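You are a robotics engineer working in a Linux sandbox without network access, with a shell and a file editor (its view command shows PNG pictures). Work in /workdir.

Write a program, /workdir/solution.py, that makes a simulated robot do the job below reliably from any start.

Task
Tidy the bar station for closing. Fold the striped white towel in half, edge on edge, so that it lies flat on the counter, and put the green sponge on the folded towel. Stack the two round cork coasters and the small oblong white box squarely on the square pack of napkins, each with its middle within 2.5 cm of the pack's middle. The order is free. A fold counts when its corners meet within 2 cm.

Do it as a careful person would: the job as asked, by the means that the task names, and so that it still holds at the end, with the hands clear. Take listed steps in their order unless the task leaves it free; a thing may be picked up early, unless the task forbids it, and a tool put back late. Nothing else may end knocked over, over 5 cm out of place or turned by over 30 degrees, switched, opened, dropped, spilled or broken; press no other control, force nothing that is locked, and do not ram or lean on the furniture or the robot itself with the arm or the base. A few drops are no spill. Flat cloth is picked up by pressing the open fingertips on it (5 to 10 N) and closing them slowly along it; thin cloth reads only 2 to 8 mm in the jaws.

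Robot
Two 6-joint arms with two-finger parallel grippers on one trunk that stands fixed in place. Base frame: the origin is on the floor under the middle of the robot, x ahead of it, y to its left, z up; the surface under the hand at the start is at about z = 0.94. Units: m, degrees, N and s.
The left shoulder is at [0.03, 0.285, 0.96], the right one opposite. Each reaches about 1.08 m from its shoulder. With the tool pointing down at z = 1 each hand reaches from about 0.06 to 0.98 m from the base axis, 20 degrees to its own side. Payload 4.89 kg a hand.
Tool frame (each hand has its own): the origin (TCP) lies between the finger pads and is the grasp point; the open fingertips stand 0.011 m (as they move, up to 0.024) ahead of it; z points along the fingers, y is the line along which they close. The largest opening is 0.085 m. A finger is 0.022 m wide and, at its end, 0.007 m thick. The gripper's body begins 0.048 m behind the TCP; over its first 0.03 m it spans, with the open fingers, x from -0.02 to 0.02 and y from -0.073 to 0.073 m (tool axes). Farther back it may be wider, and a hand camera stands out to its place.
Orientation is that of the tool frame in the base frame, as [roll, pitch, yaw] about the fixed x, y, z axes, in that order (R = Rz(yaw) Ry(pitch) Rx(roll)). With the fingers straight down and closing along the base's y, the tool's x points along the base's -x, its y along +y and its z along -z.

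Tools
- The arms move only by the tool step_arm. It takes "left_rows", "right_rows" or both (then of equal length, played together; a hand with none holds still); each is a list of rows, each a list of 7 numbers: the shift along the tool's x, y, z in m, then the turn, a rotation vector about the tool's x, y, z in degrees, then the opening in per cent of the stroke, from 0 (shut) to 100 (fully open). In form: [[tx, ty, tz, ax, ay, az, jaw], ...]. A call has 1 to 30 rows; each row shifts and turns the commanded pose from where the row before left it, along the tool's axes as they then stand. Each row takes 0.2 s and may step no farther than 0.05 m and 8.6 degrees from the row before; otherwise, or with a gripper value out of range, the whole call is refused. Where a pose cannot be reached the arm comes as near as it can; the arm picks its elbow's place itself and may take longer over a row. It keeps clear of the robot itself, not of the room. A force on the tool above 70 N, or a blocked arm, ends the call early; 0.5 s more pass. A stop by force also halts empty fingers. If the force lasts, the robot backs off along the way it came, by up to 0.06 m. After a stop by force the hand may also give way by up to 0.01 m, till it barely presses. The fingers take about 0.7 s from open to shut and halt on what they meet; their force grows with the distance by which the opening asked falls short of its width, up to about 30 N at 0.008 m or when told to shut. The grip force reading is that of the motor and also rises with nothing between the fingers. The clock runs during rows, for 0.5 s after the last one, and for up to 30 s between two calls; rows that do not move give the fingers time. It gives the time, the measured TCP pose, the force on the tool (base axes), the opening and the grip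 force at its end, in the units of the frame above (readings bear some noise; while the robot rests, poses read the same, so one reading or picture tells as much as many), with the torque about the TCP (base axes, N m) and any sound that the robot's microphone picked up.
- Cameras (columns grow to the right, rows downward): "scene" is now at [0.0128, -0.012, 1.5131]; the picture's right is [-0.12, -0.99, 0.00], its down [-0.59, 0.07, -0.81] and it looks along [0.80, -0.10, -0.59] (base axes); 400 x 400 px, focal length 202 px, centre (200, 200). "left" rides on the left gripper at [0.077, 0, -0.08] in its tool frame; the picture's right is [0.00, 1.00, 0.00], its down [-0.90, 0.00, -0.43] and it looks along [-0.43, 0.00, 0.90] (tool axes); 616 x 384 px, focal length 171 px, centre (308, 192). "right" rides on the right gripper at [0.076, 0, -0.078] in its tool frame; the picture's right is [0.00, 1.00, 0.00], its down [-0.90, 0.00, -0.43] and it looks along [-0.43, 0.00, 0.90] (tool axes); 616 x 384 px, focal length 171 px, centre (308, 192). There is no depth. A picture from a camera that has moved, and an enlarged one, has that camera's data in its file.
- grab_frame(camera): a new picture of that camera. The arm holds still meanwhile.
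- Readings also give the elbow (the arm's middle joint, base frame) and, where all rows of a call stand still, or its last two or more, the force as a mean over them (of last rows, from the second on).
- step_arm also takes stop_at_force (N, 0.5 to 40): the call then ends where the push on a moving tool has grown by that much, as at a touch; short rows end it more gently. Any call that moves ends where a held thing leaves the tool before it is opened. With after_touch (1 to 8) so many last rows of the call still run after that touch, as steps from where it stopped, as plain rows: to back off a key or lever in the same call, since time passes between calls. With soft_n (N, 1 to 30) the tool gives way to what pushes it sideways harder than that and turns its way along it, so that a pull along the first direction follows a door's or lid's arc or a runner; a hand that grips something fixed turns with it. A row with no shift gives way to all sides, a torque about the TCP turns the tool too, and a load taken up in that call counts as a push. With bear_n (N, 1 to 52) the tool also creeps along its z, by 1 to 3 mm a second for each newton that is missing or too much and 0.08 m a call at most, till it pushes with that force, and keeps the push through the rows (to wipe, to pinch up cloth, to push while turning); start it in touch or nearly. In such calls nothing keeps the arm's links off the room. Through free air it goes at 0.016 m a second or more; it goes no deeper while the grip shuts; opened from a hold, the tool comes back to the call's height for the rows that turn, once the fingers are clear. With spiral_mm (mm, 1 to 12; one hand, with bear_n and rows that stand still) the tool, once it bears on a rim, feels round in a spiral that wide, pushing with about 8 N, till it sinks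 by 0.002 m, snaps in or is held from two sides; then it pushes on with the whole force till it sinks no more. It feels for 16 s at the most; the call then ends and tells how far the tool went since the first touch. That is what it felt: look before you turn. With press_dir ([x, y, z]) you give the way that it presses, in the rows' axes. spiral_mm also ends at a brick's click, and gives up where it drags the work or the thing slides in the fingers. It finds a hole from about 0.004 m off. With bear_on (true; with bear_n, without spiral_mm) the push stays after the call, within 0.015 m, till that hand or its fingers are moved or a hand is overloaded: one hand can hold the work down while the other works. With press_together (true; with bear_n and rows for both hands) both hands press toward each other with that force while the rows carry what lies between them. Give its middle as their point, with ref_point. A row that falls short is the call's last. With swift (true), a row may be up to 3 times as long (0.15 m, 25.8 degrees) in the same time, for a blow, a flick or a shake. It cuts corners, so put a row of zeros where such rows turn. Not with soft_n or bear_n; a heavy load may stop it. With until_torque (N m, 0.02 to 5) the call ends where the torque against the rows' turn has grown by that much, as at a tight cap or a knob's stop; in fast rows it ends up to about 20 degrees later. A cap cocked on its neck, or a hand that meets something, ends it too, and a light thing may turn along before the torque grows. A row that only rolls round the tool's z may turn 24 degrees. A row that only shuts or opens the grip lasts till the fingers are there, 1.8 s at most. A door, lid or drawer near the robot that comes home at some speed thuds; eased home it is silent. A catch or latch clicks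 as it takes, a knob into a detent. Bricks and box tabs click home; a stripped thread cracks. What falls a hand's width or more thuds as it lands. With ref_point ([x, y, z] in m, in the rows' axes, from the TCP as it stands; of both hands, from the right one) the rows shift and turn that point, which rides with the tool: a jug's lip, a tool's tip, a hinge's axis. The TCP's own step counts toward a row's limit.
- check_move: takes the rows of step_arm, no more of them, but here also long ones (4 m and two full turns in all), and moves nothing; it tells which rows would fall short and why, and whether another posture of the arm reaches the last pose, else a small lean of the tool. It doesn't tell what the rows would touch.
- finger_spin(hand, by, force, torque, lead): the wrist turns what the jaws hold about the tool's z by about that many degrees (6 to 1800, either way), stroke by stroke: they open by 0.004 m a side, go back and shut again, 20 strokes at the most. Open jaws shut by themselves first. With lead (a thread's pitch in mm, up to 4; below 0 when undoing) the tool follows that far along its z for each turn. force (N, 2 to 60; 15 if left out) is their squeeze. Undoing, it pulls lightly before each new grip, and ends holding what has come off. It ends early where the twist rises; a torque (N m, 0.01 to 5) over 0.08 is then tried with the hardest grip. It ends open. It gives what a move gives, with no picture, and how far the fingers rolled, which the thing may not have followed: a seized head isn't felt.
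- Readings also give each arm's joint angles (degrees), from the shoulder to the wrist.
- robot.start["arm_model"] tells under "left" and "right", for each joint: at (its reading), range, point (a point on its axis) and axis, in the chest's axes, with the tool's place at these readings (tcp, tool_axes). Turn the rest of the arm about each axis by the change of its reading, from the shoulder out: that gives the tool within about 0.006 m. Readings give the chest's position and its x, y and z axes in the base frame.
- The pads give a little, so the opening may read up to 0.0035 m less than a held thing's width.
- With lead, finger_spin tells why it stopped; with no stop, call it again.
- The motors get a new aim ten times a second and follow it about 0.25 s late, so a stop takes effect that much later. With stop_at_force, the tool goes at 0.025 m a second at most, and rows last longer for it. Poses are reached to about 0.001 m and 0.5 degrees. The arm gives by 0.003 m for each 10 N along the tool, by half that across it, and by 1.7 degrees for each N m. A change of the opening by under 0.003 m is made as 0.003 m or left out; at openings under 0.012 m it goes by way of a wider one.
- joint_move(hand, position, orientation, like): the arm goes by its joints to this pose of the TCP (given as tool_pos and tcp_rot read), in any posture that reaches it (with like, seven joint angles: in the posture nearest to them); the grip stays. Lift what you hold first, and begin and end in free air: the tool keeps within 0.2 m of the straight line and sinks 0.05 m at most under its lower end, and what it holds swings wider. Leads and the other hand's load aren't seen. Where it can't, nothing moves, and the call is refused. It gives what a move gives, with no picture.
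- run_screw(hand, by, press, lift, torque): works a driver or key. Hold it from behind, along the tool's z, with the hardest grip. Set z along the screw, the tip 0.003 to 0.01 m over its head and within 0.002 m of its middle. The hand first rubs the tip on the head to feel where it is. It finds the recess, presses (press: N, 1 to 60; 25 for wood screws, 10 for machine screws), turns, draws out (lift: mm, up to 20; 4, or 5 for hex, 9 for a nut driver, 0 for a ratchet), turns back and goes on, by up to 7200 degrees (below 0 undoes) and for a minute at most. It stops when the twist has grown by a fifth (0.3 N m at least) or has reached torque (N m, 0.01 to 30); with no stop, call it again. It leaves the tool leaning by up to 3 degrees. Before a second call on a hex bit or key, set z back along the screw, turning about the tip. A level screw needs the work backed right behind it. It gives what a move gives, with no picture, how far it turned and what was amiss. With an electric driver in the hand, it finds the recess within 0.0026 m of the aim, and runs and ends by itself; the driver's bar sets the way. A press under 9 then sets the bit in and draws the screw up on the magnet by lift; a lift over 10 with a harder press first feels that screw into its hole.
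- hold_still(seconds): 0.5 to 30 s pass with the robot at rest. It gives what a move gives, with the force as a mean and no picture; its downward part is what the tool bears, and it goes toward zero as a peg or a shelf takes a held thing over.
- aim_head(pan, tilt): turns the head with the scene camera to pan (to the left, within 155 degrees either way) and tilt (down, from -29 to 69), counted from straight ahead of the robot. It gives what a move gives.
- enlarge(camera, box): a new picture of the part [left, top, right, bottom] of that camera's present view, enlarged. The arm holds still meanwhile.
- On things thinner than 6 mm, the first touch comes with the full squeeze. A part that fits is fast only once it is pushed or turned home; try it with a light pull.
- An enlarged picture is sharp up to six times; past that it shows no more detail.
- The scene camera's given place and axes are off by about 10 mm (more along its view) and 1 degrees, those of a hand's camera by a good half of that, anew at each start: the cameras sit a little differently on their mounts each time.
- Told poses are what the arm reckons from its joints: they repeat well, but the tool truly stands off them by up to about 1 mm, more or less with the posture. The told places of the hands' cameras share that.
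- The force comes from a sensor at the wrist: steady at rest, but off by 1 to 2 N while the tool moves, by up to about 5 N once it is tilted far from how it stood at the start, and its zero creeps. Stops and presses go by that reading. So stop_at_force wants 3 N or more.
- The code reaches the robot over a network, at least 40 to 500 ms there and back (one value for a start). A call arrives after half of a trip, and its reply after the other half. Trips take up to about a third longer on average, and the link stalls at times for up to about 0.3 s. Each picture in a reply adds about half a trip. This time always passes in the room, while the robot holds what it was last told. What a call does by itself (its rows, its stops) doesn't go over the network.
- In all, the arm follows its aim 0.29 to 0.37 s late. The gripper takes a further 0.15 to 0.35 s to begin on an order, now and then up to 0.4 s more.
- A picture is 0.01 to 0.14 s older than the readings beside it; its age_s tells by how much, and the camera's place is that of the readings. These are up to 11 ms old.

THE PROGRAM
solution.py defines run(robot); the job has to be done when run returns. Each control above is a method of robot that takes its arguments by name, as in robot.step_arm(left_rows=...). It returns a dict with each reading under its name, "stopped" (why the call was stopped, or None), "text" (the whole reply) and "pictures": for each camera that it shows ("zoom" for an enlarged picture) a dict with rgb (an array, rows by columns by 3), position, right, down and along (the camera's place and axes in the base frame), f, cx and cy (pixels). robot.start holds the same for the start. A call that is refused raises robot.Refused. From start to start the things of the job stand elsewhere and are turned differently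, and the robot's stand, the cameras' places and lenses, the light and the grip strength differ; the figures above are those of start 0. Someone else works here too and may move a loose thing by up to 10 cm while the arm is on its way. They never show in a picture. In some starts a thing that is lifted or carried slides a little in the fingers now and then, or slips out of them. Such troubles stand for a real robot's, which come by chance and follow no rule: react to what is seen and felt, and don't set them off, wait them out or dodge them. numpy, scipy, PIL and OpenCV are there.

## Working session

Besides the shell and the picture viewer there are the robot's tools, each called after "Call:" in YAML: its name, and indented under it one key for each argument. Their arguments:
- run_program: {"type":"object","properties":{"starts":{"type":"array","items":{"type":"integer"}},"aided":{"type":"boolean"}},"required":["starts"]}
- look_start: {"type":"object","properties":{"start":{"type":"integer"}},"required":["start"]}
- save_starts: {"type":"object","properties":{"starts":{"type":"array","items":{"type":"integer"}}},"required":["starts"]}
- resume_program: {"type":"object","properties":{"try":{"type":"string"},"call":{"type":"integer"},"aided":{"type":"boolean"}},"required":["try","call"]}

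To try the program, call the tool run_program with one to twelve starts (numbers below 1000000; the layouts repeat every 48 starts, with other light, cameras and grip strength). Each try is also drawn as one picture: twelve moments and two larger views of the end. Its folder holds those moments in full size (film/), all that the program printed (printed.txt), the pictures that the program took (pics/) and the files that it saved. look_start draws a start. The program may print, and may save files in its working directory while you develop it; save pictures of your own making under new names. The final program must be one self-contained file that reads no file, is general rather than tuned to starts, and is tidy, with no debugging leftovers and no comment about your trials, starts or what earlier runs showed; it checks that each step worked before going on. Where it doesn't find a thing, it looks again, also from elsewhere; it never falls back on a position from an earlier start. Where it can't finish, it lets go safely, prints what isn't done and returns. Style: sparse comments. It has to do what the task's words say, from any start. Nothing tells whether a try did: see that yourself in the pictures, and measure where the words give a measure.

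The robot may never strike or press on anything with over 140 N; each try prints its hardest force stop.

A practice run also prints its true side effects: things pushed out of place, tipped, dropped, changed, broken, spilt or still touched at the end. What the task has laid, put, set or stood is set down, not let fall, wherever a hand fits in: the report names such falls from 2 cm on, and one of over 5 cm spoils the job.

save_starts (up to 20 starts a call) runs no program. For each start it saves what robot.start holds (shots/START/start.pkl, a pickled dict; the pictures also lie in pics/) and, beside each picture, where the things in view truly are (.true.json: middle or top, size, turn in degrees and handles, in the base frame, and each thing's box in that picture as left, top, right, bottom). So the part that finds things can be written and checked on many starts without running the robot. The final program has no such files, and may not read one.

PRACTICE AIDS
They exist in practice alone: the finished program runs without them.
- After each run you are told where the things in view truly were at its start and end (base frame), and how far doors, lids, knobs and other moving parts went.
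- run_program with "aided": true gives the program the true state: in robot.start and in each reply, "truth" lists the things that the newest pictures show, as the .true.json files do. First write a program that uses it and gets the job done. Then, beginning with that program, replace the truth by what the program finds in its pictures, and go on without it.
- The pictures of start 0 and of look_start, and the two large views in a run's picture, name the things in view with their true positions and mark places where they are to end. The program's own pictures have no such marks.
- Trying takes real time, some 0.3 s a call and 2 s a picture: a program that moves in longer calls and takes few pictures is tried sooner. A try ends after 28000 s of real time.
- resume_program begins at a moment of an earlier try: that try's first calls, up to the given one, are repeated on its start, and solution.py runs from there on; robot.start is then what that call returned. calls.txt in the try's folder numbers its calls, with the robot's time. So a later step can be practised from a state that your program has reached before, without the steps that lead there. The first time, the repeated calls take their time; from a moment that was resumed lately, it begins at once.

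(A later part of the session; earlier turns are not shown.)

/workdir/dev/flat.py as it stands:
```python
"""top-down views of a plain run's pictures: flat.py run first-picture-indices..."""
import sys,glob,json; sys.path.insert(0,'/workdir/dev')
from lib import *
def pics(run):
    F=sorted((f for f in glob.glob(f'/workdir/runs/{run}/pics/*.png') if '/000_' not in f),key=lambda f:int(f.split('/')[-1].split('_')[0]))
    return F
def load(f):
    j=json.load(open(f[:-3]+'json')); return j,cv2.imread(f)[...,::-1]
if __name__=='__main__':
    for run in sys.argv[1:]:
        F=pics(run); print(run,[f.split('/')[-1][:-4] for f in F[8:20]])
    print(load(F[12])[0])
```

Call:
run_program:
  starts: [195,199,203,207,211,215,219,223,227,231,235,239]

```text
start 195: the program ran to its end; ended at 252 s after 120 calls; force stops 0; side effects: none; picture: runs/041_start195/film.png
truly, at the start (base frame, m): bar towel middle [0.544, 0.131, 0.941], its own corners [[0.69, -0.027, 0.941], [0.692, 0.275, 0.941], [0.408, 0.283, 0.941], [0.406, -0.018, 0.943]], 100% lying open; mixing counter top [0.76, -0.7, 0.94], turned 90.0 degrees; coaster middle [0.594, -0.196, 0.943], turned -92.0 degrees; napkin pack middle [0.731, -0.099, 0.96], turned 138.0 degrees; coaster middle [0.542, -0.389, 0.943], turned 117.0 degrees; cocktail pick box middle [1.012, -0.031, 0.955], turned 90.0 degrees; sponge middle [0.78, 0.108, 0.956]; rinser plate middle [0.695, -0.388, 0.963], slid to -0.0 (shut 0.0, open 0.006); ice block middle [0.64, -0.608, 1.01], turned 85.0 degrees; small shaker tin middle [0.775, -0.625, 1.183], turned 90.0 degrees
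truly, at the end (base frame, m): bar towel middle [0.502, 0.134, 0.942], its own corners [[0.571, -0.022, 0.943], [0.573, 0.279, 0.943], [0.572, 0.283, 0.941], [0.565, -0.019, 0.941]], 51% lying open; coaster middle [0.732, -0.099, 0.983], turned -82.0 degrees; napkin pack middle [0.731, -0.099, 0.96], turned 138.0 degrees; coaster middle [0.733, -0.099, 0.989], turned 115.0 degrees; cocktail pick box middle [0.731, -0.101, 1.007], turned 137.0 degrees; sponge middle [0.505, 0.136, 0.958]; ice block middle [0.64, -0.608, 1.01], turned 85.0 degrees; rinser plate middle [0.695, -0.388, 0.963], slid to -0.0 (shut 0.0, open 0.006); cutting board middle [0.579, -0.684, 0.96], turned 92.0 degrees
truly, parts that move: rinser plate slides from 0 (shut) to 6 (open) mm: -0 at the start, -0 to -0 on the way, -0 at the end

start 199: the program ran to its end; ended at 263 s after 134 calls; force stops 0; side effects: none; picture: runs/041_start199/film.png
truly, at the start (base frame, m): bar towel middle [0.544, 0.181, 0.941], its own corners [[0.69, 0.023, 0.941], [0.692, 0.325, 0.941], [0.408, 0.333, 0.941], [0.406, 0.032, 0.943]], 100% lying open; coaster middle [0.451, -0.095, 0.943], turned -73.0 degrees; napkin pack middle [0.605, -0.051, 0.96], turned 14.0 degrees; coaster middle [0.493, -0.275, 0.943], turned 129.0 degrees; cocktail pick box middle [0.921, -0.164, 0.955], turned 90.0 degrees; sponge middle [1.0, 0.097, 0.956]; rinser plate middle [0.695, -0.338, 0.963], slid to -0.0 (shut 0.0, open 0.006); ice block middle [0.64, -0.558, 1.01], turned 85.0 degrees; small shaker tin middle [0.775, -0.575, 1.183], turned 90.0 degrees
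truly, at the end (base frame, m): bar towel middle [0.504, 0.182, 0.942], its own corners [[0.569, 0.023, 0.943], [0.58, 0.325, 0.943], [0.58, 0.328, 0.941], [0.562, 0.027, 0.941]], 51% lying open; coaster middle [0.606, -0.052, 0.983], turned -73.0 degrees; napkin pack middle [0.605, -0.051, 0.96], turned 14.0 degrees; coaster middle [0.606, -0.052, 0.989], turned 130.0 degrees; cocktail pick box middle [0.605, -0.052, 1.007], turned 104.0 degrees; sponge middle [0.507, 0.183, 0.958]; ice block middle [0.64, -0.558, 1.01], turned 85.0 degrees; cutting board middle [0.579, -0.634, 0.96], turned 92.0 degrees; rinser plate middle [0.695, -0.338, 0.963], slid to -0.0 (shut 0.0, open 0.006)
truly, parts that move: rinser plate slides from 0 (shut) to 6 (open) mm: -0 at the start, -0 to -0 on the way, -0 at the end

start 203: the program ran to its end; ended at 244 s after 133 calls; force stops 0; side effects: none; picture: runs/041_start203/film.png
truly, at the start (base frame, m): bar towel middle [0.594, 0.231, 0.941], its own corners [[0.74, 0.073, 0.941], [0.742, 0.375, 0.941], [0.458, 0.383, 0.941], [0.456, 0.082, 0.943]], 100% lying open; coaster middle [0.571, -0.101, 0.943], turned -53.0 degrees; napkin pack middle [0.706, -0.007, 0.96], turned -169.0 degrees; coaster middle [0.53, -0.259, 0.943], turned 136.0 degrees; cocktail pick box middle [1.053, 0.183, 0.955], turned 90.0 degrees; sponge middle [0.857, 0.233, 0.956]; rinser plate middle [0.745, -0.288, 0.963], slid to -0.0 (shut 0.0, open 0.006)
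truly, at the end (base frame, m): bar towel middle [0.563, 0.233, 0.942], its own corners [[0.628, 0.077, 0.943], [0.634, 0.378, 0.943], [0.64, 0.379, 0.941], [0.626, 0.078, 0.941]], 53% lying open; coaster middle [0.708, -0.009, 0.983], turned -55.0 degrees; napkin pack middle [0.706, -0.007, 0.96], turned -170.0 degrees; coaster middle [0.708, -0.007, 0.989], turned 134.0 degrees; cocktail pick box middle [0.708, -0.008, 1.007], turned 100.0 degrees; sponge middle [0.567, 0.236, 0.958]; ice block middle [0.69, -0.508, 1.01], turned 85.0 degrees; cutting board middle [0.629, -0.584, 0.96], turned 92.0 degrees
truly, parts that move: rinser plate slides from 0 (shut) to 6 (open) mm: -0 at the start, -0 to -0 on the way, -0 at the end
Trouble: the fingers met something on their way down

start 207: the program ran to its end; ended at 217 s after 120 calls; force stops 0; side effects: none; picture: runs/041_start207/film.png
truly, at the start (base frame, m): bar towel middle [0.594, 0.281, 0.941], its own corners [[0.74, 0.123, 0.941], [0.742, 0.425, 0.941], [0.458, 0.433, 0.941], [0.456, 0.132, 0.943]], 100% lying open; mixing counter top [0.81, -0.55, 0.94], turned 90.0 degrees; coaster middle [0.509, -0.1, 0.943], turned -52.0 degrees; napkin pack middle [0.679, -0.081, 0.96], turned 54.0 degrees; coaster middle [0.506, -0.248, 0.943], turned -16.0 degrees; cocktail pick box middle [0.796, 0.325, 0.955], turned 90.0 degrees; sponge middle [1.004, 0.233, 0.956]; rinser plate middle [0.745, -0.238, 0.963], slid to -0.0 (shut 0.0, open 0.006)
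truly, at the end (base frame, m): bar towel middle [0.553, 0.282, 0.942], its own corners [[0.619, 0.124, 0.943], [0.628, 0.425, 0.943], [0.625, 0.429, 0.941], [0.612, 0.128, 0.941]], 51% lying open; mixing counter top [0.81, -0.55, 0.94], turned 90.0 degrees; coaster middle [0.682, -0.082, 0.983], turned -85.0 degrees; napkin pack middle [0.679, -0.081, 0.96], turned 54.0 degrees; coaster middle [0.682, -0.081, 0.989], turned -50.0 degrees; cocktail pick box middle [0.681, -0.081, 1.007], turned 54.0 degrees; sponge middle [0.556, 0.285, 0.958]; cutting board middle [0.629, -0.534, 0.96], turned 92.0 degrees; ice block middle [0.69, -0.458, 1.01], turned 85.0 degrees
truly, parts that move: rinser plate slides from 0 (shut) to 6 (open) mm: -0 at the start, -0 to -0 on the way, -0 at the end

start 211: the program ran to its end; ended at 236 s after 126 calls; force stops 0; side effects: none; picture: runs/041_start211/film.png
truly, at the start (base frame, m): bar towel middle [0.544, 0.232, 0.941], its own corners [[0.689, 0.074, 0.941], [0.692, 0.375, 0.941], [0.408, 0.383, 0.941], [0.406, 0.082, 0.943]], 100% lying open; coaster middle [0.448, -0.023, 0.943], turned -119.0 degrees; napkin pack middle [0.835, 0.025, 0.96], turned -124.0 degrees; coaster middle [0.445, -0.252, 0.943], turned 160.0 degrees; cocktail pick box middle [0.937, 0.312, 0.955], turned 90.0 degrees; sponge middle [0.759, 0.276, 0.956]; rinser plate middle [0.695, -0.288, 0.963], slid to -0.0 (shut 0.0, open 0.006)
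truly, at the end (base frame, m): bar towel middle [0.509, 0.234, 0.942], its own corners [[0.573, 0.075, 0.942], [0.579, 0.377, 0.943], [0.576, 0.386, 0.941], [0.581, 0.084, 0.941]], 54% lying open; coaster middle [0.834, 0.023, 0.983], turned -140.0 degrees; napkin pack middle [0.835, 0.025, 0.96], turned -124.0 degrees; coaster middle [0.836, 0.025, 0.989], turned 149.0 degrees; cocktail pick box middle [0.835, 0.024, 1.007], turned 56.0 degrees; sponge middle [0.514, 0.234, 0.958]; ice block middle [0.64, -0.508, 1.01], turned 85.0 degrees; cutting board middle [0.579, -0.584, 0.96], turned 92.0 degrees; rinser plate middle [0.695, -0.288, 0.963], slid to -0.0 (shut 0.0, open 0.006); small shaker tin middle [0.775, -0.525, 1.183], turned 90.0 degrees
truly, parts that move: rinser plate slides from 0 (shut) to 6 (open) mm: -0 at the start, -0 to -0 on the way, -0 at the end

start 215: the program ran to its end; ended at 325 s after 152 calls; force stops 0; side effects: none; picture: runs/041_start215/film.png
truly, at the start (base frame, m): bar towel middle [0.716, -0.017, 0.941], its own corners [[0.931, -0.026, 0.941], [0.719, 0.189, 0.941], [0.513, -0.006, 0.941], [0.724, -0.221, 0.943]], 100% lying open; coaster middle [0.833, -0.252, 0.943], turned 111.0 degrees; napkin pack middle [0.919, -0.116, 0.96], turned -30.0 degrees; coaster middle [1.033, -0.383, 0.943], turned -3.0 degrees; cocktail pick box middle [0.985, 0.199, 0.955], turned 135.0 degrees; sponge middle [1.03, 0.385, 0.956]
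truly, at the end (base frame, m): bar towel middle [0.687, -0.047, 0.942], its own corners [[0.844, -0.114, 0.943], [0.639, 0.108, 0.943], [0.635, 0.109, 0.941], [0.838, -0.114, 0.941]], 51% lying open; coaster middle [0.919, -0.117, 0.983], turned 111.0 degrees; napkin pack middle [0.919, -0.116, 0.96], turned -30.0 degrees; coaster middle [0.919, -0.117, 0.989], turned 6.0 degrees; cocktail pick box middle [0.916, -0.117, 1.007], turned 60.0 degrees; sponge middle [0.691, -0.049, 0.958]
truly, parts that move: rinser plate slides from 0 (shut) to 6 (open) mm: -0 at the start, -0 to -0 on the way, -0 at the end
Trouble: the fingers met something on their way down

start 219: the program ran to its end; ended at 228 s after 125 calls; force stops 0; side effects: none; picture: runs/041_start219/film.png
truly, at the start (base frame, m): bar towel middle [0.544, 0.231, 0.941], its own corners [[0.69, 0.073, 0.941], [0.692, 0.375, 0.941], [0.408, 0.383, 0.941], [0.406, 0.082, 0.943]], 100% lying open; coaster middle [0.451, -0.092, 0.943], turned 117.0 degrees; napkin pack middle [0.694, 0.007, 0.96], turned 162.0 degrees; coaster middle [0.513, -0.284, 0.943], turned 79.0 degrees; cocktail pick box middle [0.934, 0.293, 0.955], turned 90.0 degrees; sponge middle [0.94, 0.194, 0.956]; rinser plate middle [0.695, -0.288, 0.963], slid to -0.0 (shut 0.0, open 0.006)
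truly, at the end (base frame, m): bar towel middle [0.505, 0.232, 0.942], its own corners [[0.571, 0.072, 0.943], [0.582, 0.374, 0.943], [0.574, 0.381, 0.941], [0.566, 0.08, 0.941]], 51% lying open; coaster middle [0.696, 0.005, 0.983], turned 117.0 degrees; napkin pack middle [0.694, 0.007, 0.96], turned 162.0 degrees; coaster middle [0.697, 0.007, 0.989], turned 77.0 degrees; cocktail pick box middle [0.693, 0.006, 1.007], turned 72.0 degrees; sponge middle [0.508, 0.231, 0.958]; ice block middle [0.64, -0.508, 1.01], turned 85.0 degrees; cutting board middle [0.579, -0.584, 0.96], turned 92.0 degrees; rinser plate middle [0.695, -0.288, 0.963], slid to -0.0 (shut 0.0, open 0.006); small shaker tin middle [0.775, -0.525, 1.183], turned 90.0 degrees
truly, parts that move: rinser plate slides from 0 (shut) to 6 (open) mm: -0 at the start, -0 to -0 on the way, -0 at the end

start 223: the program ran to its end; ended at 281 s after 137 calls; force stops 0; side effects: none; picture: runs/041_start223/film.png
truly, at the start (base frame, m): bar towel middle [0.544, 0.231, 0.941], its own corners [[0.69, 0.073, 0.941], [0.692, 0.375, 0.941], [0.408, 0.383, 0.941], [0.406, 0.082, 0.943]], 100% lying open; coaster middle [0.581, -0.052, 0.943], turned 83.0 degrees; napkin pack middle [0.914, -0.105, 0.96], turned 162.0 degrees; coaster middle [0.433, -0.32, 0.943], turned -12.0 degrees; cocktail pick box middle [0.757, 0.032, 0.955], turned 90.0 degrees; sponge middle [0.919, 0.323, 0.956]; rinser plate middle [0.695, -0.288, 0.963], slid to -0.0 (shut 0.0, open 0.006)
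truly, at the end (base frame, m): bar towel middle [0.505, 0.233, 0.942], its own corners [[0.572, 0.077, 0.943], [0.577, 0.378, 0.943], [0.575, 0.381, 0.941], [0.567, 0.08, 0.941]], 50% lying open; coaster middle [0.914, -0.105, 0.983], turned 72.0 degrees; napkin pack middle [0.914, -0.105, 0.96], turned 163.0 degrees; coaster middle [0.913, -0.104, 0.989], turned -3.0 degrees; cocktail pick box middle [0.913, -0.105, 1.007], turned 72.0 degrees; sponge middle [0.507, 0.236, 0.958]; ice block middle [0.64, -0.508, 1.01], turned 85.0 degrees; cutting board middle [0.579, -0.584, 0.96], turned 92.0 degrees; rinser plate middle [0.695, -0.288, 0.963], slid to -0.0 (shut 0.0, open 0.006); small shaker tin middle [0.775, -0.525, 1.183], turned 90.0 degrees
truly, parts that move: rinser plate slides from 0 (shut) to 6 (open) mm: -0 at the start, -0 to -0 on the way, -0 at the end
Trouble: the box is not in the fingers

start 227: the program ran to its end; ended at 276 s after 135 calls; force stops 0; side effects: none; picture: runs/041_start227/film.png
truly, at the start (base frame, m): bar towel middle [0.594, 0.181, 0.941], its own corners [[0.74, 0.023, 0.941], [0.742, 0.325, 0.941], [0.458, 0.333, 0.941], [0.456, 0.032, 0.943]], 100% lying open; coaster middle [0.509, -0.093, 0.943], turned -121.0 degrees; napkin pack middle [0.888, -0.206, 0.96], turned 85.0 degrees; coaster middle [0.566, -0.326, 0.943], turned -34.0 degrees; cocktail pick box middle [0.805, 0.066, 0.955], turned 90.0 degrees; sponge middle [0.938, 0.21, 0.956]; rinser plate middle [0.745, -0.338, 0.963], slid to -0.0 (shut 0.0, open 0.006); ice block middle [0.69, -0.558, 1.01], turned 85.0 degrees
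truly, at the end (base frame, m): bar towel middle [0.558, 0.179, 0.942], its own corners [[0.625, 0.024, 0.942], [0.633, 0.326, 0.942], [0.639, 0.319, 0.941], [0.608, 0.019, 0.941]], 52% lying open; coaster middle [0.887, -0.208, 0.989], turned -130.0 degrees; napkin pack middle [0.888, -0.206, 0.96], turned 85.0 degrees; cocktail pick box middle [0.89, -0.207, 1.007], turned 85.0 degrees; sponge middle [0.563, 0.177, 0.958]; ice block middle [0.69, -0.558, 1.01], turned 85.0 degrees; cutting board middle [0.629, -0.634, 0.96], turned 92.0 degrees
truly, parts that move: rinser plate slides from 0 (shut) to 6 (open) mm: -0 at the start, -0 to -0 on the way, -0 at the end
Trouble: a move fell short: stopped in row 13 (right hand): the held thing left the tool; the commanded pose is now the measured one

start 231: the program ran to its end; ended at 325 s after 170 calls; force stops 0; side effects: none; picture: runs/041_start231/film.png
truly, at the start (base frame, m): bar towel middle [0.956, -0.131, 0.941], its own corners [[0.81, 0.026, 0.941], [0.808, -0.275, 0.941], [1.092, -0.283, 0.941], [1.094, 0.018, 0.943]], 100% lying open; mixing counter top [0.74, 0.7, 0.94], turned -90.0 degrees; coaster middle [0.901, 0.165, 0.943], turned 3.0 degrees; napkin pack middle [0.718, 0.151, 0.96], turned -111.0 degrees; coaster middle [1.06, 0.327, 0.943], turned 112.0 degrees; cocktail pick box middle [0.424, 0.021, 0.955], turned -90.0 degrees; sponge middle [0.56, 0.006, 0.956]; rinser plate middle [0.805, 0.388, 0.963], slid to -0.0 (shut 0.0, open 0.006); small shaker tin middle [0.725, 0.625, 1.183], turned -90.0 degrees; shaker tin middle [0.725, 0.625, 1.05], turned -90.0 degrees
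truly, at the end (base frame, m): bar towel middle [0.786, -0.09, 0.942], its own corners [[0.862, 0.062, 0.941], [0.852, -0.239, 0.941], [0.851, -0.239, 0.943], [0.853, 0.062, 0.945]], 52% lying open; mixing counter top [0.74, 0.7, 0.94], turned -90.0 degrees; coaster middle [0.718, 0.153, 0.983], turned 3.0 degrees; napkin pack middle [0.718, 0.151, 0.96], turned -111.0 degrees; coaster middle [0.718, 0.154, 0.989], turned 115.0 degrees; cocktail pick box middle [0.717, 0.152, 1.007], turned -111.0 degrees; sponge middle [0.79, -0.091, 0.958]; small shaker tin middle [0.725, 0.625, 1.183], turned -90.0 degrees
truly, parts that move: rinser plate slides from 0 (shut) to 6 (open) mm: -0 at the start, -0 to -0 on the way, -0 at the end
Trouble: the fingers met something on their way down

start 235: the program ran to its end; ended at 270 s after 138 calls; force stops 0; side effects: none; picture: runs/041_start235/film.png
truly, at the start (base frame, m): bar towel middle [0.594, 0.281, 0.941], its own corners [[0.74, 0.123, 0.941], [0.742, 0.425, 0.941], [0.458, 0.433, 0.941], [0.456, 0.132, 0.943]], 100% lying open; mixing counter top [0.81, -0.55, 0.94], turned 90.0 degrees; coaster middle [0.625, -0.04, 0.943], turned -42.0 degrees; napkin pack middle [0.832, 0.01, 0.96], turned -159.0 degrees; coaster middle [0.564, -0.225, 0.943], turned 53.0 degrees; cocktail pick box middle [0.932, 0.309, 0.955], turned 90.0 degrees; sponge middle [1.041, 0.189, 0.956]
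truly, at the end (base frame, m): bar towel middle [0.555, 0.278, 0.942], its own corners [[0.626, 0.123, 0.942], [0.626, 0.425, 0.943], [0.628, 0.422, 0.941], [0.612, 0.121, 0.941]], 51% lying open; mixing counter top [0.81, -0.55, 0.94], turned 90.0 degrees; coaster middle [0.832, 0.008, 0.983], turned -42.0 degrees; napkin pack middle [0.832, 0.01, 0.96], turned -158.0 degrees; coaster middle [0.832, 0.008, 0.989], turned 61.0 degrees; cocktail pick box middle [0.832, 0.007, 1.007], turned 111.0 degrees; sponge middle [0.557, 0.282, 0.958]; cutting board middle [0.629, -0.534, 0.96], turned 92.0 degrees; ice block middle [0.69, -0.458, 1.01], turned 85.0 degrees
truly, parts that move: rinser plate slides from 0 (shut) to 6 (open) mm: -0 at the start, -0 to -0 on the way, -0 at the end

start 239: the program ran to its end; ended at 242 s after 119 calls; force stops 0; side effects: none; picture: runs/041_start239/film.png
truly, at the start (base frame, m): bar towel middle [0.544, 0.232, 0.941], its own corners [[0.689, 0.074, 0.941], [0.692, 0.375, 0.941], [0.408, 0.383, 0.941], [0.406, 0.082, 0.943]], 100% lying open; coaster middle [0.477, -0.144, 0.943], turned 83.0 degrees; napkin pack middle [0.609, -0.053, 0.96], turned -60.0 degrees; coaster middle [0.516, -0.297, 0.943], turned 124.0 degrees; cocktail pick box middle [0.888, -0.105, 0.955], turned 90.0 degrees; sponge middle [0.792, 0.196, 0.956]; rinser plate middle [0.695, -0.288, 0.963], slid to -0.0 (shut 0.0, open 0.006)
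truly, at the end (base frame, m): bar towel middle [0.505, 0.232, 0.942], its own corners [[0.572, 0.074, 0.943], [0.578, 0.376, 0.943], [0.578, 0.38, 0.941], [0.568, 0.079, 0.941]], 52% lying open; coaster middle [0.61, -0.054, 0.983], turned 82.0 degrees; napkin pack middle [0.609, -0.053, 0.96], turned -60.0 degrees; coaster middle [0.61, -0.053, 0.989], turned 133.0 degrees; cocktail pick box middle [0.61, -0.054, 1.007], turned 120.0 degrees; sponge middle [0.508, 0.234, 0.958]; ice block middle [0.64, -0.508, 1.01], turned 85.0 degrees; cutting board middle [0.579, -0.584, 0.96], turned 92.0 degrees; rinser plate middle [0.695, -0.288, 0.963], slid to -0.0 (shut 0.0, open 0.006); small shaker tin middle [0.775, -0.525, 1.183], turned 90.0 degrees
truly, parts that move: rinser plate slides from 0 (shut) to 6 (open) mm: -0 at the start, -0 to -0 on the way, -0 at the end
```

Call:
run_program:
  starts: [192,196,200,204,208,212,216,220,224,228,232,236]

```text
start 192: the program ran to its end; ended at 342 s after 172 calls; force stops 0; side effects: none; picture: runs/042_start192/film.png
truly, at the start (base frame, m): bar towel middle [0.956, -0.131, 0.941], its own corners [[0.81, 0.027, 0.941], [0.808, -0.275, 0.941], [1.092, -0.283, 0.941], [1.094, 0.018, 0.943]], 100% lying open; mixing counter top [0.74, 0.7, 0.94], turned -90.0 degrees; coaster middle [1.065, 0.153, 0.943], turned 76.0 degrees; napkin pack middle [0.558, 0.174, 0.96], turned -180.0 degrees; coaster middle [1.055, 0.328, 0.943], turned -45.0 degrees; cocktail pick box middle [0.57, 0.008, 0.955], turned -90.0 degrees; sponge middle [0.449, -0.214, 0.956]; rinser plate middle [0.805, 0.388, 0.963], slid to -0.0 (shut 0.0, open 0.006); small shaker tin middle [0.725, 0.625, 1.183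], turned -90.0 degrees
truly, at the end (base frame, m): bar towel middle [0.79, -0.067, 0.942], its own corners [[0.86, 0.088, 0.941], [0.855, -0.214, 0.941], [0.859, -0.218, 0.943], [0.862, 0.083, 0.944]], 54% lying open; coaster middle [0.557, 0.176, 0.983], turned 83.0 degrees; napkin pack middle [0.558, 0.174, 0.96], turned -180.0 degrees; coaster middle [0.557, 0.173, 0.989], turned -50.0 degrees; cocktail pick box middle [0.558, 0.176, 1.007], turned -90.0 degrees; sponge middle [0.795, -0.067, 0.958]; small shaker tin middle [0.725, 0.625, 1.183], turned -90.0 degrees
truly, parts that move: rinser plate slides from 0 (shut) to 6 (open) mm: -0 at the start, -0 to -0 on the way, -0 at the end
Trouble: the fingers met something on their way down

start 196: the program ran to its end; ended at 243 s after 122 calls; force stops 0; side effects: none; picture: runs/042_start196/film.png
truly, at the start (base frame, m): bar towel middle [0.544, 0.181, 0.941], its own corners [[0.69, 0.023, 0.941], [0.692, 0.325, 0.941], [0.408, 0.333, 0.941], [0.406, 0.032, 0.943]], 100% lying open; coaster middle [0.576, -0.159, 0.943], turned 167.0 degrees; napkin pack middle [0.906, -0.043, 0.96], turned 166.0 degrees; coaster middle [0.527, -0.321, 0.943], turned -154.0 degrees; cocktail pick box middle [0.782, 0.014, 0.955], turned 90.0 degrees; sponge middle [0.89, 0.263, 0.956]; rinser plate middle [0.695, -0.338, 0.963], slid to -0.0 (shut 0.0, open 0.006)
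truly, at the end (base frame, m): bar towel middle [0.506, 0.184, 0.942], its own corners [[0.572, 0.026, 0.943], [0.58, 0.328, 0.943], [0.579, 0.331, 0.941], [0.566, 0.029, 0.941]], 51% lying open; coaster middle [0.906, -0.046, 0.983], turned 176.0 degrees; napkin pack middle [0.906, -0.043, 0.96], turned 166.0 degrees; coaster middle [0.906, -0.045, 0.989], turned -155.0 degrees; cocktail pick box middle [0.906, -0.048, 1.007], turned 75.0 degrees; sponge middle [0.508, 0.186, 0.958]; ice block middle [0.64, -0.558, 1.01], turned 85.0 degrees; cutting board middle [0.579, -0.634, 0.96], turned 92.0 degrees; rinser plate middle [0.695, -0.338, 0.963], slid to -0.0 (shut 0.0, open 0.006)
truly, parts that move: rinser plate slides from 0 (shut) to 6 (open) mm: -0 at the start, -0 to -0 on the way, -0 at the end

start 200: the program ran to its end; ended at 220 s after 117 calls; force stops 0; side effects: none; picture: runs/042_start200/film.png
truly, at the start (base frame, m): bar towel middle [0.544, 0.231, 0.941], its own corners [[0.69, 0.073, 0.941], [0.692, 0.375, 0.941], [0.408, 0.383, 0.941], [0.406, 0.082, 0.943]], 100% lying open; mixing counter top [0.76, -0.6, 0.94], turned 90.0 degrees; coaster middle [0.451, -0.182, 0.943], turned 4.0 degrees; napkin pack middle [0.513, -0.023, 0.96], turned 25.0 degrees; coaster middle [0.505, -0.319, 0.943], turned -36.0 degrees; cocktail pick box middle [0.937, 0.033, 0.955], turned 90.0 degrees; sponge middle [0.865, 0.231, 0.956]; rinser plate middle [0.695, -0.288, 0.963], slid to -0.0 (shut 0.0, open 0.006); ice block middle [0.64, -0.508, 1.01], turned 85.0 degrees; small shaker tin middle [0.775, -0.525, 1.183], turned 90.0 degrees; shaker tin middle [0.775, -0.525, 1.05], turned 90.0 degrees; cutting board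 middle [0.579, -0.584, 0.96], turned 92.0 degrees
truly, at the end (base frame, m): bar towel middle [0.511, 0.234, 0.942], its own corners [[0.578, 0.077, 0.943], [0.579, 0.378, 0.943], [0.582, 0.384, 0.941], [0.581, 0.083, 0.941]], 54% lying open; coaster middle [0.515, -0.023, 0.983], turned 4.0 degrees; napkin pack middle [0.513, -0.023, 0.96], turned 24.0 degrees; coaster middle [0.514, -0.023, 0.989], turned -25.0 degrees; cocktail pick box middle [0.515, -0.026, 1.007], turned 115.0 degrees; sponge middle [0.516, 0.233, 0.958]; ice block middle [0.64, -0.508, 1.01], turned 85.0 degrees; cutting board middle [0.579, -0.584, 0.96], turned 92.0 degrees; rinser plate middle [0.695, -0.288, 0.963], slid to -0.0 (shut 0.0, open 0.006); small shaker tin middle [0.775, -0.525, 1.183], turned 90.0 degrees
truly, parts that move: rinser plate slides from 0 (shut) to 6 (open) mm: -0 at the start, -0 to -0 on the way, -0 at the end

start 204: the program ran to its end; ended at 216 s after 82 calls; force stops 0; side effects: none; picture: runs/042_start204/film.png
truly, at the start (base frame, m): bar towel middle [0.544, 0.282, 0.941], its own corners [[0.689, 0.124, 0.941], [0.692, 0.425, 0.941], [0.408, 0.433, 0.941], [0.406, 0.132, 0.943]], 100% lying open; coaster middle [0.553, -0.047, 0.943], turned 4.0 degrees; napkin pack middle [0.825, -0.102, 0.96], turned 29.0 degrees; coaster middle [0.456, -0.201, 0.943], turned 144.0 degrees; cocktail pick box middle [0.833, 0.063, 0.955], turned 90.0 degrees; sponge middle [0.993, 0.404, 0.956]
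truly, at the end (base frame, m): bar towel middle [0.544, 0.282, 0.941], its own corners [[0.689, 0.124, 0.941], [0.692, 0.425, 0.941], [0.408, 0.433, 0.941], [0.406, 0.132, 0.943]], 100% lying open; mixing counter top [0.76, -0.55, 0.94], turned 90.0 degrees; coaster middle [0.553, -0.047, 0.943], turned 4.0 degrees; napkin pack middle [0.825, -0.102, 0.96], turned 29.0 degrees; coaster middle [0.456, -0.201, 0.943], turned 144.0 degrees; cocktail pick box middle [0.833, 0.063, 0.955], turned 90.0 degrees; sponge middle [0.993, 0.404, 0.956]; ice block middle [0.64, -0.458, 1.01], turned 85.0 degrees; cutting board middle [0.579, -0.534, 0.96], turned 92.0 degrees; small shaker tin middle [0.775, -0.475, 1.183], turned 90.0 degrees; rinser plate middle [0.695, -0.238, 0.963], slid to -0.0 (shut 0.0, open 0.006); shaker tin middle [0.775, -0.475, 1.05], turned 90.0 degrees
truly, parts that move: rinser plate slides from 0 (shut) to 6 (open) mm: -0 at the start, -0 to -0 on the way, -0 at the end
Trouble: not found: sponge
Trouble: not found: sponge
Trouble: not found: sponge
Not done: the things were not all found, so nothing was tidied

start 208: the program ran to its end; ended at 254 s after 127 calls; force stops 0; side effects: none; picture: runs/042_start208/film.png
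truly, at the start (base frame, m): bar towel middle [0.544, 0.131, 0.941], its own corners [[0.69, -0.027, 0.941], [0.692, 0.275, 0.941], [0.408, 0.283, 0.941], [0.406, -0.018, 0.943]], 100% lying open; mixing counter top [0.76, -0.7, 0.94], turned 90.0 degrees; coaster middle [0.507, -0.155, 0.943], turned -10.0 degrees; napkin pack middle [0.871, -0.219, 0.96], turned 28.0 degrees; coaster middle [0.469, -0.314, 0.943], turned 76.0 degrees; cocktail pick box middle [0.987, 0.124, 0.955], turned 90.0 degrees; sponge middle [0.999, -0.012, 0.956]; rinser plate middle [0.695, -0.388, 0.963], slid to -0.0 (shut 0.0, open 0.006); ice block middle [0.64, -0.608, 1.01], turned 85.0 degrees
truly, at the end (base frame, m): bar towel middle [0.506, 0.131, 0.942], its own corners [[0.571, -0.028, 0.943], [0.582, 0.274, 0.943], [0.581, 0.277, 0.941], [0.564, -0.024, 0.941]], 51% lying open; coaster middle [0.871, -0.22, 0.983], turned -32.0 degrees; napkin pack middle [0.871, -0.219, 0.96], turned 28.0 degrees; coaster middle [0.87, -0.22, 0.989], turned 63.0 degrees; cocktail pick box middle [0.869, -0.219, 1.007], turned 28.0 degrees; sponge middle [0.51, 0.129, 0.958]; ice block middle [0.64, -0.608, 1.01], turned 85.0 degrees; rinser plate middle [0.695, -0.388, 0.963], slid to -0.0 (shut 0.0, open 0.006); cutting board middle [0.579, -0.684, 0.96], turned 92.0 degrees
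truly, parts that move: rinser plate slides from 0 (shut) to 6 (open) mm: -0 at the start, -0 to -0 on the way, -0 at the end

start 212: the program ran to its end; ended at 243 s after 118 calls; force stops 0; side effects: none; picture: runs/042_start212/film.png
truly, at the start (base frame, m): bar towel middle [0.544, 0.231, 0.941], its own corners [[0.69, 0.073, 0.941], [0.692, 0.375, 0.941], [0.408, 0.383, 0.941], [0.406, 0.082, 0.943]], 100% lying open; mixing counter top [0.76, -0.6, 0.94], turned 90.0 degrees; coaster middle [0.529, -0.023, 0.943], turned 63.0 degrees; napkin pack middle [0.67, -0.098, 0.96], turned -62.0 degrees; coaster middle [0.521, -0.305, 0.943], turned -98.0 degrees; cocktail pick box middle [0.846, 0.031, 0.955], turned 90.0 degrees; sponge middle [0.816, 0.122, 0.956]; rinser plate middle [0.695, -0.288, 0.963], slid to -0.0 (shut 0.0, open 0.006)
truly, at the end (base frame, m): bar towel middle [0.51, 0.234, 0.942], its own corners [[0.577, 0.076, 0.943], [0.58, 0.378, 0.943], [0.579, 0.385, 0.941], [0.58, 0.083, 0.941]], 54% lying open; napkin pack middle [0.67, -0.098, 0.96], turned -62.0 degrees; coaster middle [0.673, -0.095, 0.989], turned -101.0 degrees; cocktail pick box middle [0.673, -0.094, 1.007], turned 118.0 degrees; sponge middle [0.513, 0.234, 0.958]; ice block middle [0.64, -0.508, 1.01], turned 85.0 degrees; cutting board middle [0.579, -0.584, 0.96], turned 92.0 degrees; rinser plate middle [0.695, -0.288, 0.963], slid to -0.0 (shut 0.0, open 0.006); small shaker tin middle [0.775, -0.525, 1.183], turned 90.0 degrees
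truly, parts that move: rinser plate slides from 0 (shut) to 6 (open) mm: -0 at the start, -0 to -0 on the way, -0 at the end

start 216: the program ran to its end; ended at 377 s after 179 calls; force stops 0; side effects: none; picture: runs/042_start216/film.png
truly, at the start (base frame, m): bar towel middle [0.956, -0.131, 0.941], its own corners [[0.81, 0.026, 0.941], [0.808, -0.275, 0.941], [1.092, -0.283, 0.941], [1.094, 0.018, 0.943]], 100% lying open; mixing counter top [0.74, 0.7, 0.94], turned -90.0 degrees; coaster middle [1.018, 0.148, 0.943], turned -144.0 degrees; napkin pack middle [0.73, 0.235, 0.96], turned -23.0 degrees; coaster middle [1.014, 0.371, 0.943], turned 100.0 degrees; cocktail pick box middle [0.435, 0.051, 0.955], turned -90.0 degrees; sponge middle [0.689, -0.13, 0.956]; small shaker tin middle [0.725, 0.625, 1.183], turned -90.0 degrees; rinser plate middle [0.805, 0.388, 0.963], slid to -0.0 (shut 0.0, open 0.006)
truly, at the end (base frame, m): bar towel middle [0.793, -0.067, 0.942], its own corners [[0.873, 0.083, 0.941], [0.853, -0.218, 0.941], [0.858, -0.218, 0.943], [0.864, 0.084, 0.945]], 53% lying open; mixing counter top [0.74, 0.7, 0.94], turned -90.0 degrees; coaster middle [0.728, 0.234, 0.983], turned -104.0 degrees; napkin pack middle [0.73, 0.235, 0.96], turned -23.0 degrees; coaster middle [0.729, 0.233, 0.989], turned 133.0 degrees; cocktail pick box middle [0.73, 0.237, 1.007], turned -113.0 degrees; sponge middle [0.795, -0.068, 0.958]; small shaker tin middle [0.725, 0.625, 1.183], turned -90.0 degrees
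truly, parts that move: rinser plate slides from 0 (shut) to 6 (open) mm: -0 at the start, -0 to -0 on the way, -0 at the end

start 220: the program ran to its end; ended at 274 s after 119 calls; force stops 0; side effects: none; picture: runs/042_start220/film.png
truly, at the start (base frame, m): bar towel middle [0.544, 0.231, 0.941], its own corners [[0.69, 0.073, 0.941], [0.692, 0.375, 0.941], [0.408, 0.383, 0.941], [0.406, 0.082, 0.943]], 100% lying open; mixing counter top [0.76, -0.6, 0.94], turned 90.0 degrees; coaster middle [0.475, -0.006, 0.943], turned 129.0 degrees; napkin pack middle [0.649, 0.011, 0.96], turned 29.0 degrees; coaster middle [0.494, -0.163, 0.943], turned -2.0 degrees; cocktail pick box middle [0.874, -0.085, 0.955], turned 90.0 degrees; sponge middle [0.908, 0.145, 0.956]; rinser plate middle [0.695, -0.288, 0.963], slid to -0.0 (shut 0.0, open 0.006); ice block middle [0.64, -0.508, 1.01], turned 85.0 degrees
truly, at the end (base frame, m): bar towel middle [0.508, 0.23, 0.942], its own corners [[0.57, 0.073, 0.943], [0.581, 0.375, 0.943], [0.592, 0.371, 0.941], [0.561, 0.071, 0.941]], 53% lying open; coaster middle [0.649, 0.009, 0.983], turned 118.0 degrees; napkin pack middle [0.649, 0.011, 0.96], turned 29.0 degrees; coaster middle [0.65, 0.01, 0.989], turned -3.0 degrees; cocktail pick box middle [0.651, 0.012, 1.007], turned 120.0 degrees; sponge middle [0.511, 0.229, 0.958]; ice block middle [0.64, -0.508, 1.01], turned 85.0 degrees; cutting board middle [0.579, -0.584, 0.96], turned 92.0 degrees; rinser plate middle [0.695, -0.288, 0.963], slid to -0.0 (shut 0.0, open 0.006); small shaker tin middle [0.775, -0.525, 1.183], turned 90.0 degrees
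truly, parts that move: rinser plate slides from 0 (shut) to 6 (open) mm: -0 at the start, -0 to -0 on the way, -0 at the end

start 224: the program ran to its end; ended at 817 s after 569 calls; force stops 0; side effects: none; picture: runs/042_start224/film.png
truly, at the start (base frame, m): bar towel middle [0.544, 0.181, 0.941], its own corners [[0.69, 0.023, 0.941], [0.692, 0.325, 0.941], [0.408, 0.333, 0.941], [0.406, 0.032, 0.943]], 100% lying open; coaster middle [0.646, -0.116, 0.943], turned -40.0 degrees; napkin pack middle [0.879, 0.039, 0.96], turned -29.0 degrees; coaster middle [0.532, -0.303, 0.943], turned -26.0 degrees; cocktail pick box middle [0.927, -0.148, 0.955], turned 90.0 degrees; sponge middle [0.978, 0.305, 0.956]; rinser plate middle [0.695, -0.338, 0.963], slid to -0.0 (shut 0.0, open 0.006)
truly, at the end (base frame, m): bar towel middle [0.499, 0.184, 0.942], its own corners [[0.573, 0.027, 0.942], [0.571, 0.329, 0.942], [0.559, 0.338, 0.941], [0.569, 0.036, 0.941]], 51% lying open; coaster middle [0.585, -0.166, 0.943], turned -38.0 degrees; napkin pack middle [0.879, 0.04, 0.96], turned -29.0 degrees; coaster middle [0.532, -0.303, 0.943], turned -26.0 degrees; cocktail pick box middle [0.927, -0.148, 0.955], turned 90.0 degrees; sponge middle [0.501, 0.185, 0.958]; ice block middle [0.64, -0.558, 1.01], turned 85.0 degrees; cutting board middle [0.579, -0.634, 0.96], turned 92.0 degrees; rinser plate middle [0.695, -0.338, 0.963], slid to -0.0 (shut 0.0, open 0.006)
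truly, parts that move: rinser plate slides from 0 (shut) to 6 (open) mm: -0 at the start, -0 to -0 on the way, -0 at the end
  results = [sum_labels(input * grids[dir].astype(float), labels, index) / normalizer
Trouble: the second coaster is not to be found
Trouble: the second coaster is not to be found
Trouble: the second coaster is not to be found
Trouble: the second coaster is not to be found
Trouble: the second coaster is not to be found
Trouble: the second coaster is not to be found
Trouble: the second coaster is not to be found
Trouble: the second coaster is not to be found
Trouble: the second coaster is not to be found
Trouble: the second coaster is not to be found
Trouble: the second coaster is not to be found
Trouble: the second coaster is not to be found
Trouble: the second coaster is not to be found
Not done: the first coaster is not on the pack of napkins
Not done: the second coaster is not on the pack of napkins
Not done: the box is not on the pack of napkins

start 228: the program ran to its end; ended at 246 s after 123 calls; force stops 0; side effects: none; picture: runs/042_start228/film.png
truly, at the start (base frame, m): bar towel middle [0.544, 0.231, 0.941], its own corners [[0.69, 0.073, 0.941], [0.692, 0.375, 0.941], [0.408, 0.383, 0.941], [0.406, 0.082, 0.943]], 100% lying open; mixing counter top [0.76, -0.6, 0.94], turned 90.0 degrees; coaster middle [0.554, -0.171, 0.943], turned 112.0 degrees; napkin pack middle [0.902, -0.09, 0.96], turned 157.0 degrees; coaster middle [0.439, -0.34, 0.943], turned -177.0 degrees; cocktail pick box middle [0.881, 0.103, 0.955], turned 90.0 degrees; sponge middle [0.956, 0.255, 0.956]; rinser plate middle [0.695, -0.288, 0.963], slid to -0.0 (shut 0.0, open 0.006); ice block middle [0.64, -0.508, 1.01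], turned 85.0 degrees; small shaker tin middle [0.775, -0.525, 1.183], turned 90.0 degrees; shaker tin middle [0.775, -0.525, 1.05], turned 90.0 degrees; cutting board middle [0.579, -0.584, 0.96], turned 92.0 degrees
truly, at the end (base frame, m): bar towel middle [0.504, 0.231, 0.943], its own corners [[0.573, 0.073, 0.942], [0.582, 0.373, 0.941], [0.52, 0.371, 0.941], [0.561, 0.078, 0.941]], 49% lying open; coaster middle [0.901, -0.093, 0.983], turned 112.0 degrees; napkin pack middle [0.902, -0.09, 0.96], turned 157.0 degrees; coaster middle [0.902, -0.092, 0.989], turned -160.0 degrees; cocktail pick box middle [0.9, -0.093, 1.007], turned 66.0 degrees; sponge middle [0.507, 0.232, 0.958]; ice block middle [0.64, -0.508, 1.01], turned 85.0 degrees; cutting board middle [0.579, -0.584, 0.96], turned 92.0 degrees; rinser plate middle [0.695, -0.288, 0.963], slid to -0.0 (shut 0.0, open 0.006); small shaker tin middle [0.775, -0.525, 1.183], turned 90.0 degrees
truly, parts that move: rinser plate slides from 0 (shut) to 6 (open) mm: -0 at the start, -0 to -0 on the way, -0 at the end

start 232: the program ran to its end; ended at 283 s after 122 calls; force stops 0; side effects: none; picture: runs/042_start232/film.png
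truly, at the start (base frame, m): bar towel middle [0.544, 0.281, 0.941], its own corners [[0.69, 0.123, 0.941], [0.692, 0.425, 0.941], [0.408, 0.433, 0.941], [0.406, 0.132, 0.943]], 100% lying open; coaster middle [0.452, -0.066, 0.943], turned 179.0 degrees; napkin pack middle [0.865, -0.106, 0.96], turned -155.0 degrees; coaster middle [0.454, -0.243, 0.943], turned -129.0 degrees; cocktail pick box middle [0.92, 0.212, 0.955], turned 90.0 degrees; sponge middle [0.789, 0.13, 0.956]; rinser plate middle [0.695, -0.238, 0.963], slid to -0.0 (shut 0.0, open 0.006); ice block middle [0.64, -0.458, 1.01], turned 85.0 degrees
truly, at the end (base frame, m): bar towel middle [0.504, 0.279, 0.942], its own corners [[0.57, 0.121, 0.943], [0.578, 0.423, 0.943], [0.576, 0.427, 0.941], [0.565, 0.125, 0.941]], 51% lying open; mixing counter top [0.76, -0.55, 0.94], turned 90.0 degrees; coaster middle [0.865, -0.107, 0.983], turned 156.0 degrees; napkin pack middle [0.865, -0.106, 0.96], turned -155.0 degrees; coaster middle [0.865, -0.107, 0.989], turned -153.0 degrees; cocktail pick box middle [0.861, -0.107, 1.007], turned 26.0 degrees; sponge middle [0.505, 0.281, 0.958]; ice block middle [0.64, -0.458, 1.01], turned 85.0 degrees; cutting board middle [0.579, -0.534, 0.96], turned 92.0 degrees; small shaker tin middle [0.775, -0.475, 1.183], turned 90.0 degrees; rinser plate middle [0.695, -0.238, 0.963], slid to -0.0 (shut 0.0, open 0.006); shaker tin middle [0.775, -0.475, 1.05], turned 90.0 degrees
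truly, parts that move: rinser plate slides from 0 (shut) to 6 (open) mm: -0 at the start, -0 to -0 on the way, -0 at the end

start 236: the program ran to its end; ended at 370 s after 159 calls; force stops 0; side effects: none; picture: runs/042_start236/film.png
truly, at the start (base frame, m): bar towel middle [0.956, -0.131, 0.941], its own corners [[0.81, 0.026, 0.941], [0.808, -0.275, 0.941], [1.092, -0.283, 0.941], [1.094, 0.018, 0.943]], 100% lying open; mixing counter top [0.74, 0.7, 0.94], turned -90.0 degrees; coaster middle [0.975, 0.198, 0.943], turned 74.0 degrees; napkin pack middle [0.597, 0.015, 0.96], turned 163.0 degrees; coaster middle [1.018, 0.36, 0.943], turned 104.0 degrees; cocktail pick box middle [0.446, 0.021, 0.955], turned -90.0 degrees; sponge middle [0.648, -0.21, 0.956]
truly, at the end (base frame, m): bar towel middle [0.792, -0.07, 0.942], its own corners [[0.868, 0.082, 0.941], [0.852, -0.22, 0.941], [0.859, -0.221, 0.943], [0.867, 0.08, 0.945]], 53% lying open; mixing counter top [0.74, 0.7, 0.94], turned -90.0 degrees; coaster middle [0.596, 0.014, 0.983], turned 74.0 degrees; napkin pack middle [0.598, 0.014, 0.96], turned 163.0 degrees; coaster middle [0.597, 0.012, 0.989], turned 91.0 degrees; cocktail pick box middle [0.596, 0.016, 1.007], turned -106.0 degrees; sponge middle [0.796, -0.076, 0.958]; small shaker tin middle [0.725, 0.625, 1.183], turned -90.0 degrees
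truly, parts that move: rinser plate slides from 0 (shut) to 6 (open) mm: -0 at the start, -0 to -0 on the way, -0 at the end
```

```bash
cd /workdir; python3 - <<'E'
import cv2,glob,numpy as np
F=sorted(glob.glob('/workdir/runs/042_start204/pics/*.png')); F=[f for f in F if '/000_' not in f]
L=[f for f in F if 'left' in f][:9]
ims=[cv2.imread(f) for f in (L[1],L[2],L[3],L[7])]
cv2.imwrite('/workdir/m1.png',np.vstack([np.hstack(ims[:2]),np.hstack(ims[2:])]))
F=sorted(glob.glob('/workdir/runs/042_start224/pics/*.png')); F=[f for f in F if '/000_' not in f]
print([f.split('/')[-1] for f in F[:40]])
E
cat dev/flat2.py
```

```text
['002_left.png', '003_right.png', '006_left.png', '007_right.png', '009_left.png', '010_right.png', '013_left.png', '014_right.png', '016_left.png', '017_right.png', '020_left.png', '021_right.png', '041_left.png', '042_right.png', '045_left.png', '057_left.png', '060_left.png', '061_right.png', '063_left.png', '064_right.png', '080_left.png', '081_right.png', '086_left.png', '087_right.png', '089_left.png', '090_right.png', '093_left.png', '094_right.png', '096_left.png', '097_right.png', '099_left.png', '100_right.png', '103_left.png', '104_right.png', '106_left.png', '107_right.png', '110_left.png', '111_right.png', '113_left.png', '114_right.png']
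import sys; sys.path.insert(0,'/workdir/dev')
from flat import *
def top(run,name,c,half=(0.13,0.2),step=0.0008,z=0.943):
    j,rgb=load(f'/workdir/runs/{run}/pics/{name}.png'); v=View(dict(j,rgb=rgb),Camera()); g=Grid(np.subtract(c,half),np.add(c,half),step)
    return v.flat(g,z)[0][::-1,::-1]
if __name__=='__main__':
    rows=[np.hstack([top(r,n,c) for n in ns]) for r,ns,c in (('034_start51',('041_left','042_right'),(0.51,0.135)),('034_start49',('043_left','044_right'),(0.557,0.235)),('034_start106',('057_left','058_right'),(0.85,0.014)))]
    cv2.imwrite('/workdir/m1.png',np.vstack(rows)[...,::-1].clip(0,255).astype('u1'))
```

View /workdir/m1.png

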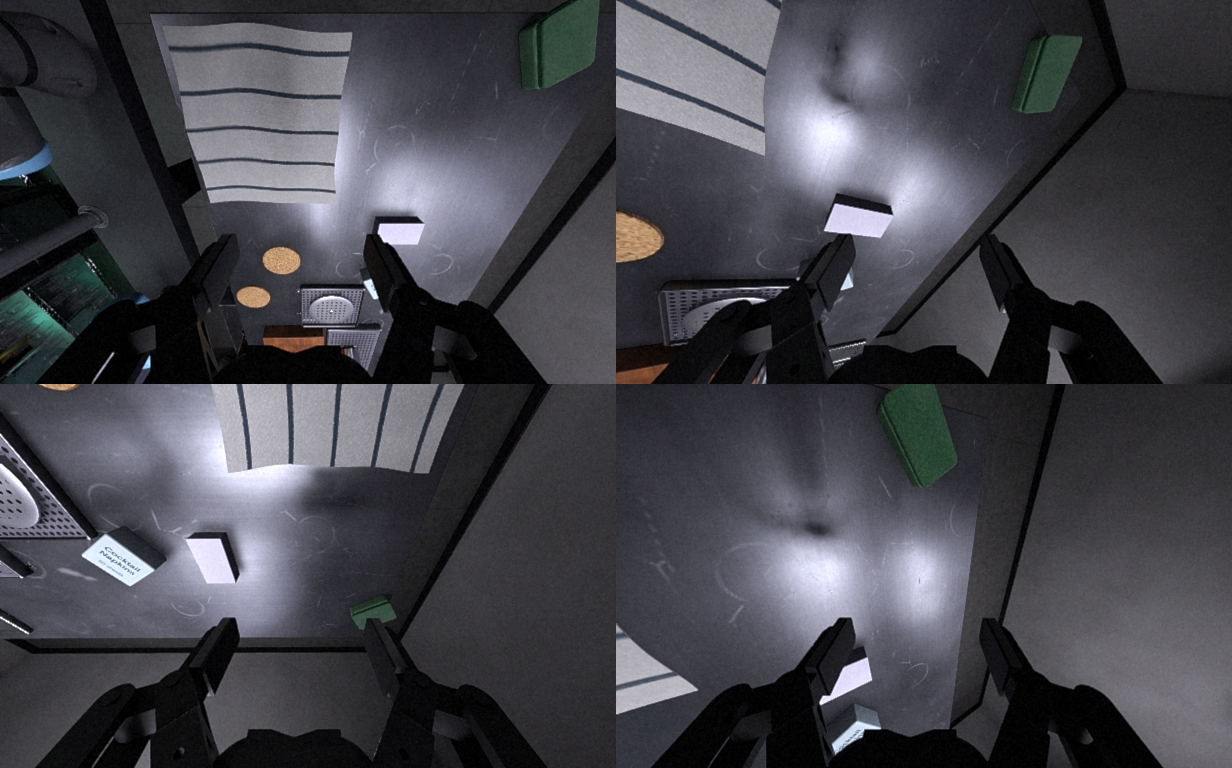

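Call:
save_starts:
  starts: [204,224]

```text
shots/204: start.pkl, pics/000_scene.true.json, pics/000_right.true.json, pics/000_left.true.json
shots/224: start.pkl, pics/000_scene.true.json, pics/000_right.true.json, pics/000_left.true.json
```

```bash
cd /workdir/dev; cat flat.py truth.py; ls ../runs/042_start224; head -5 ../runs/042_start224/trace.txt 2>/dev/null | cut -c1-400
```

```text
"""top-down views of a plain run's pictures: flat.py run first-picture-indices..."""
import sys,glob,json; sys.path.insert(0,'/workdir/dev')
from lib import *
def pics(run):
    F=sorted((f for f in glob.glob(f'/workdir/runs/{run}/pics/*.png') if '/000_' not in f),key=lambda f:int(f.split('/')[-1].split('_')[0]))
    return F
def load(f):
    j=json.load(open(f[:-3]+'json')); return j,cv2.imread(f)[...,::-1]
if __name__=='__main__':
    for run in sys.argv[1:]:
        F=pics(run); print(run,[f.split('/')[-1][:-4] for f in F[8:20]])
    print(load(F[12])[0])
import json,pickle,numpy as np
def truth(i):
    th={}
    for c in ['scene','left','right']:
        for t in json.load(open(f'/workdir/shots/{i}/pics/000_{c}.true.json'))['things']:
            th[(t['name'],tuple(t.get('centre',t.get('top',[]))))]=t
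    return list(th.values())
def start(i): return pickle.load(open(f'/workdir/shots/{i}/start.pkl','rb'))
calls.txt
film
film.png
pics
printed.txt
solution.py
```

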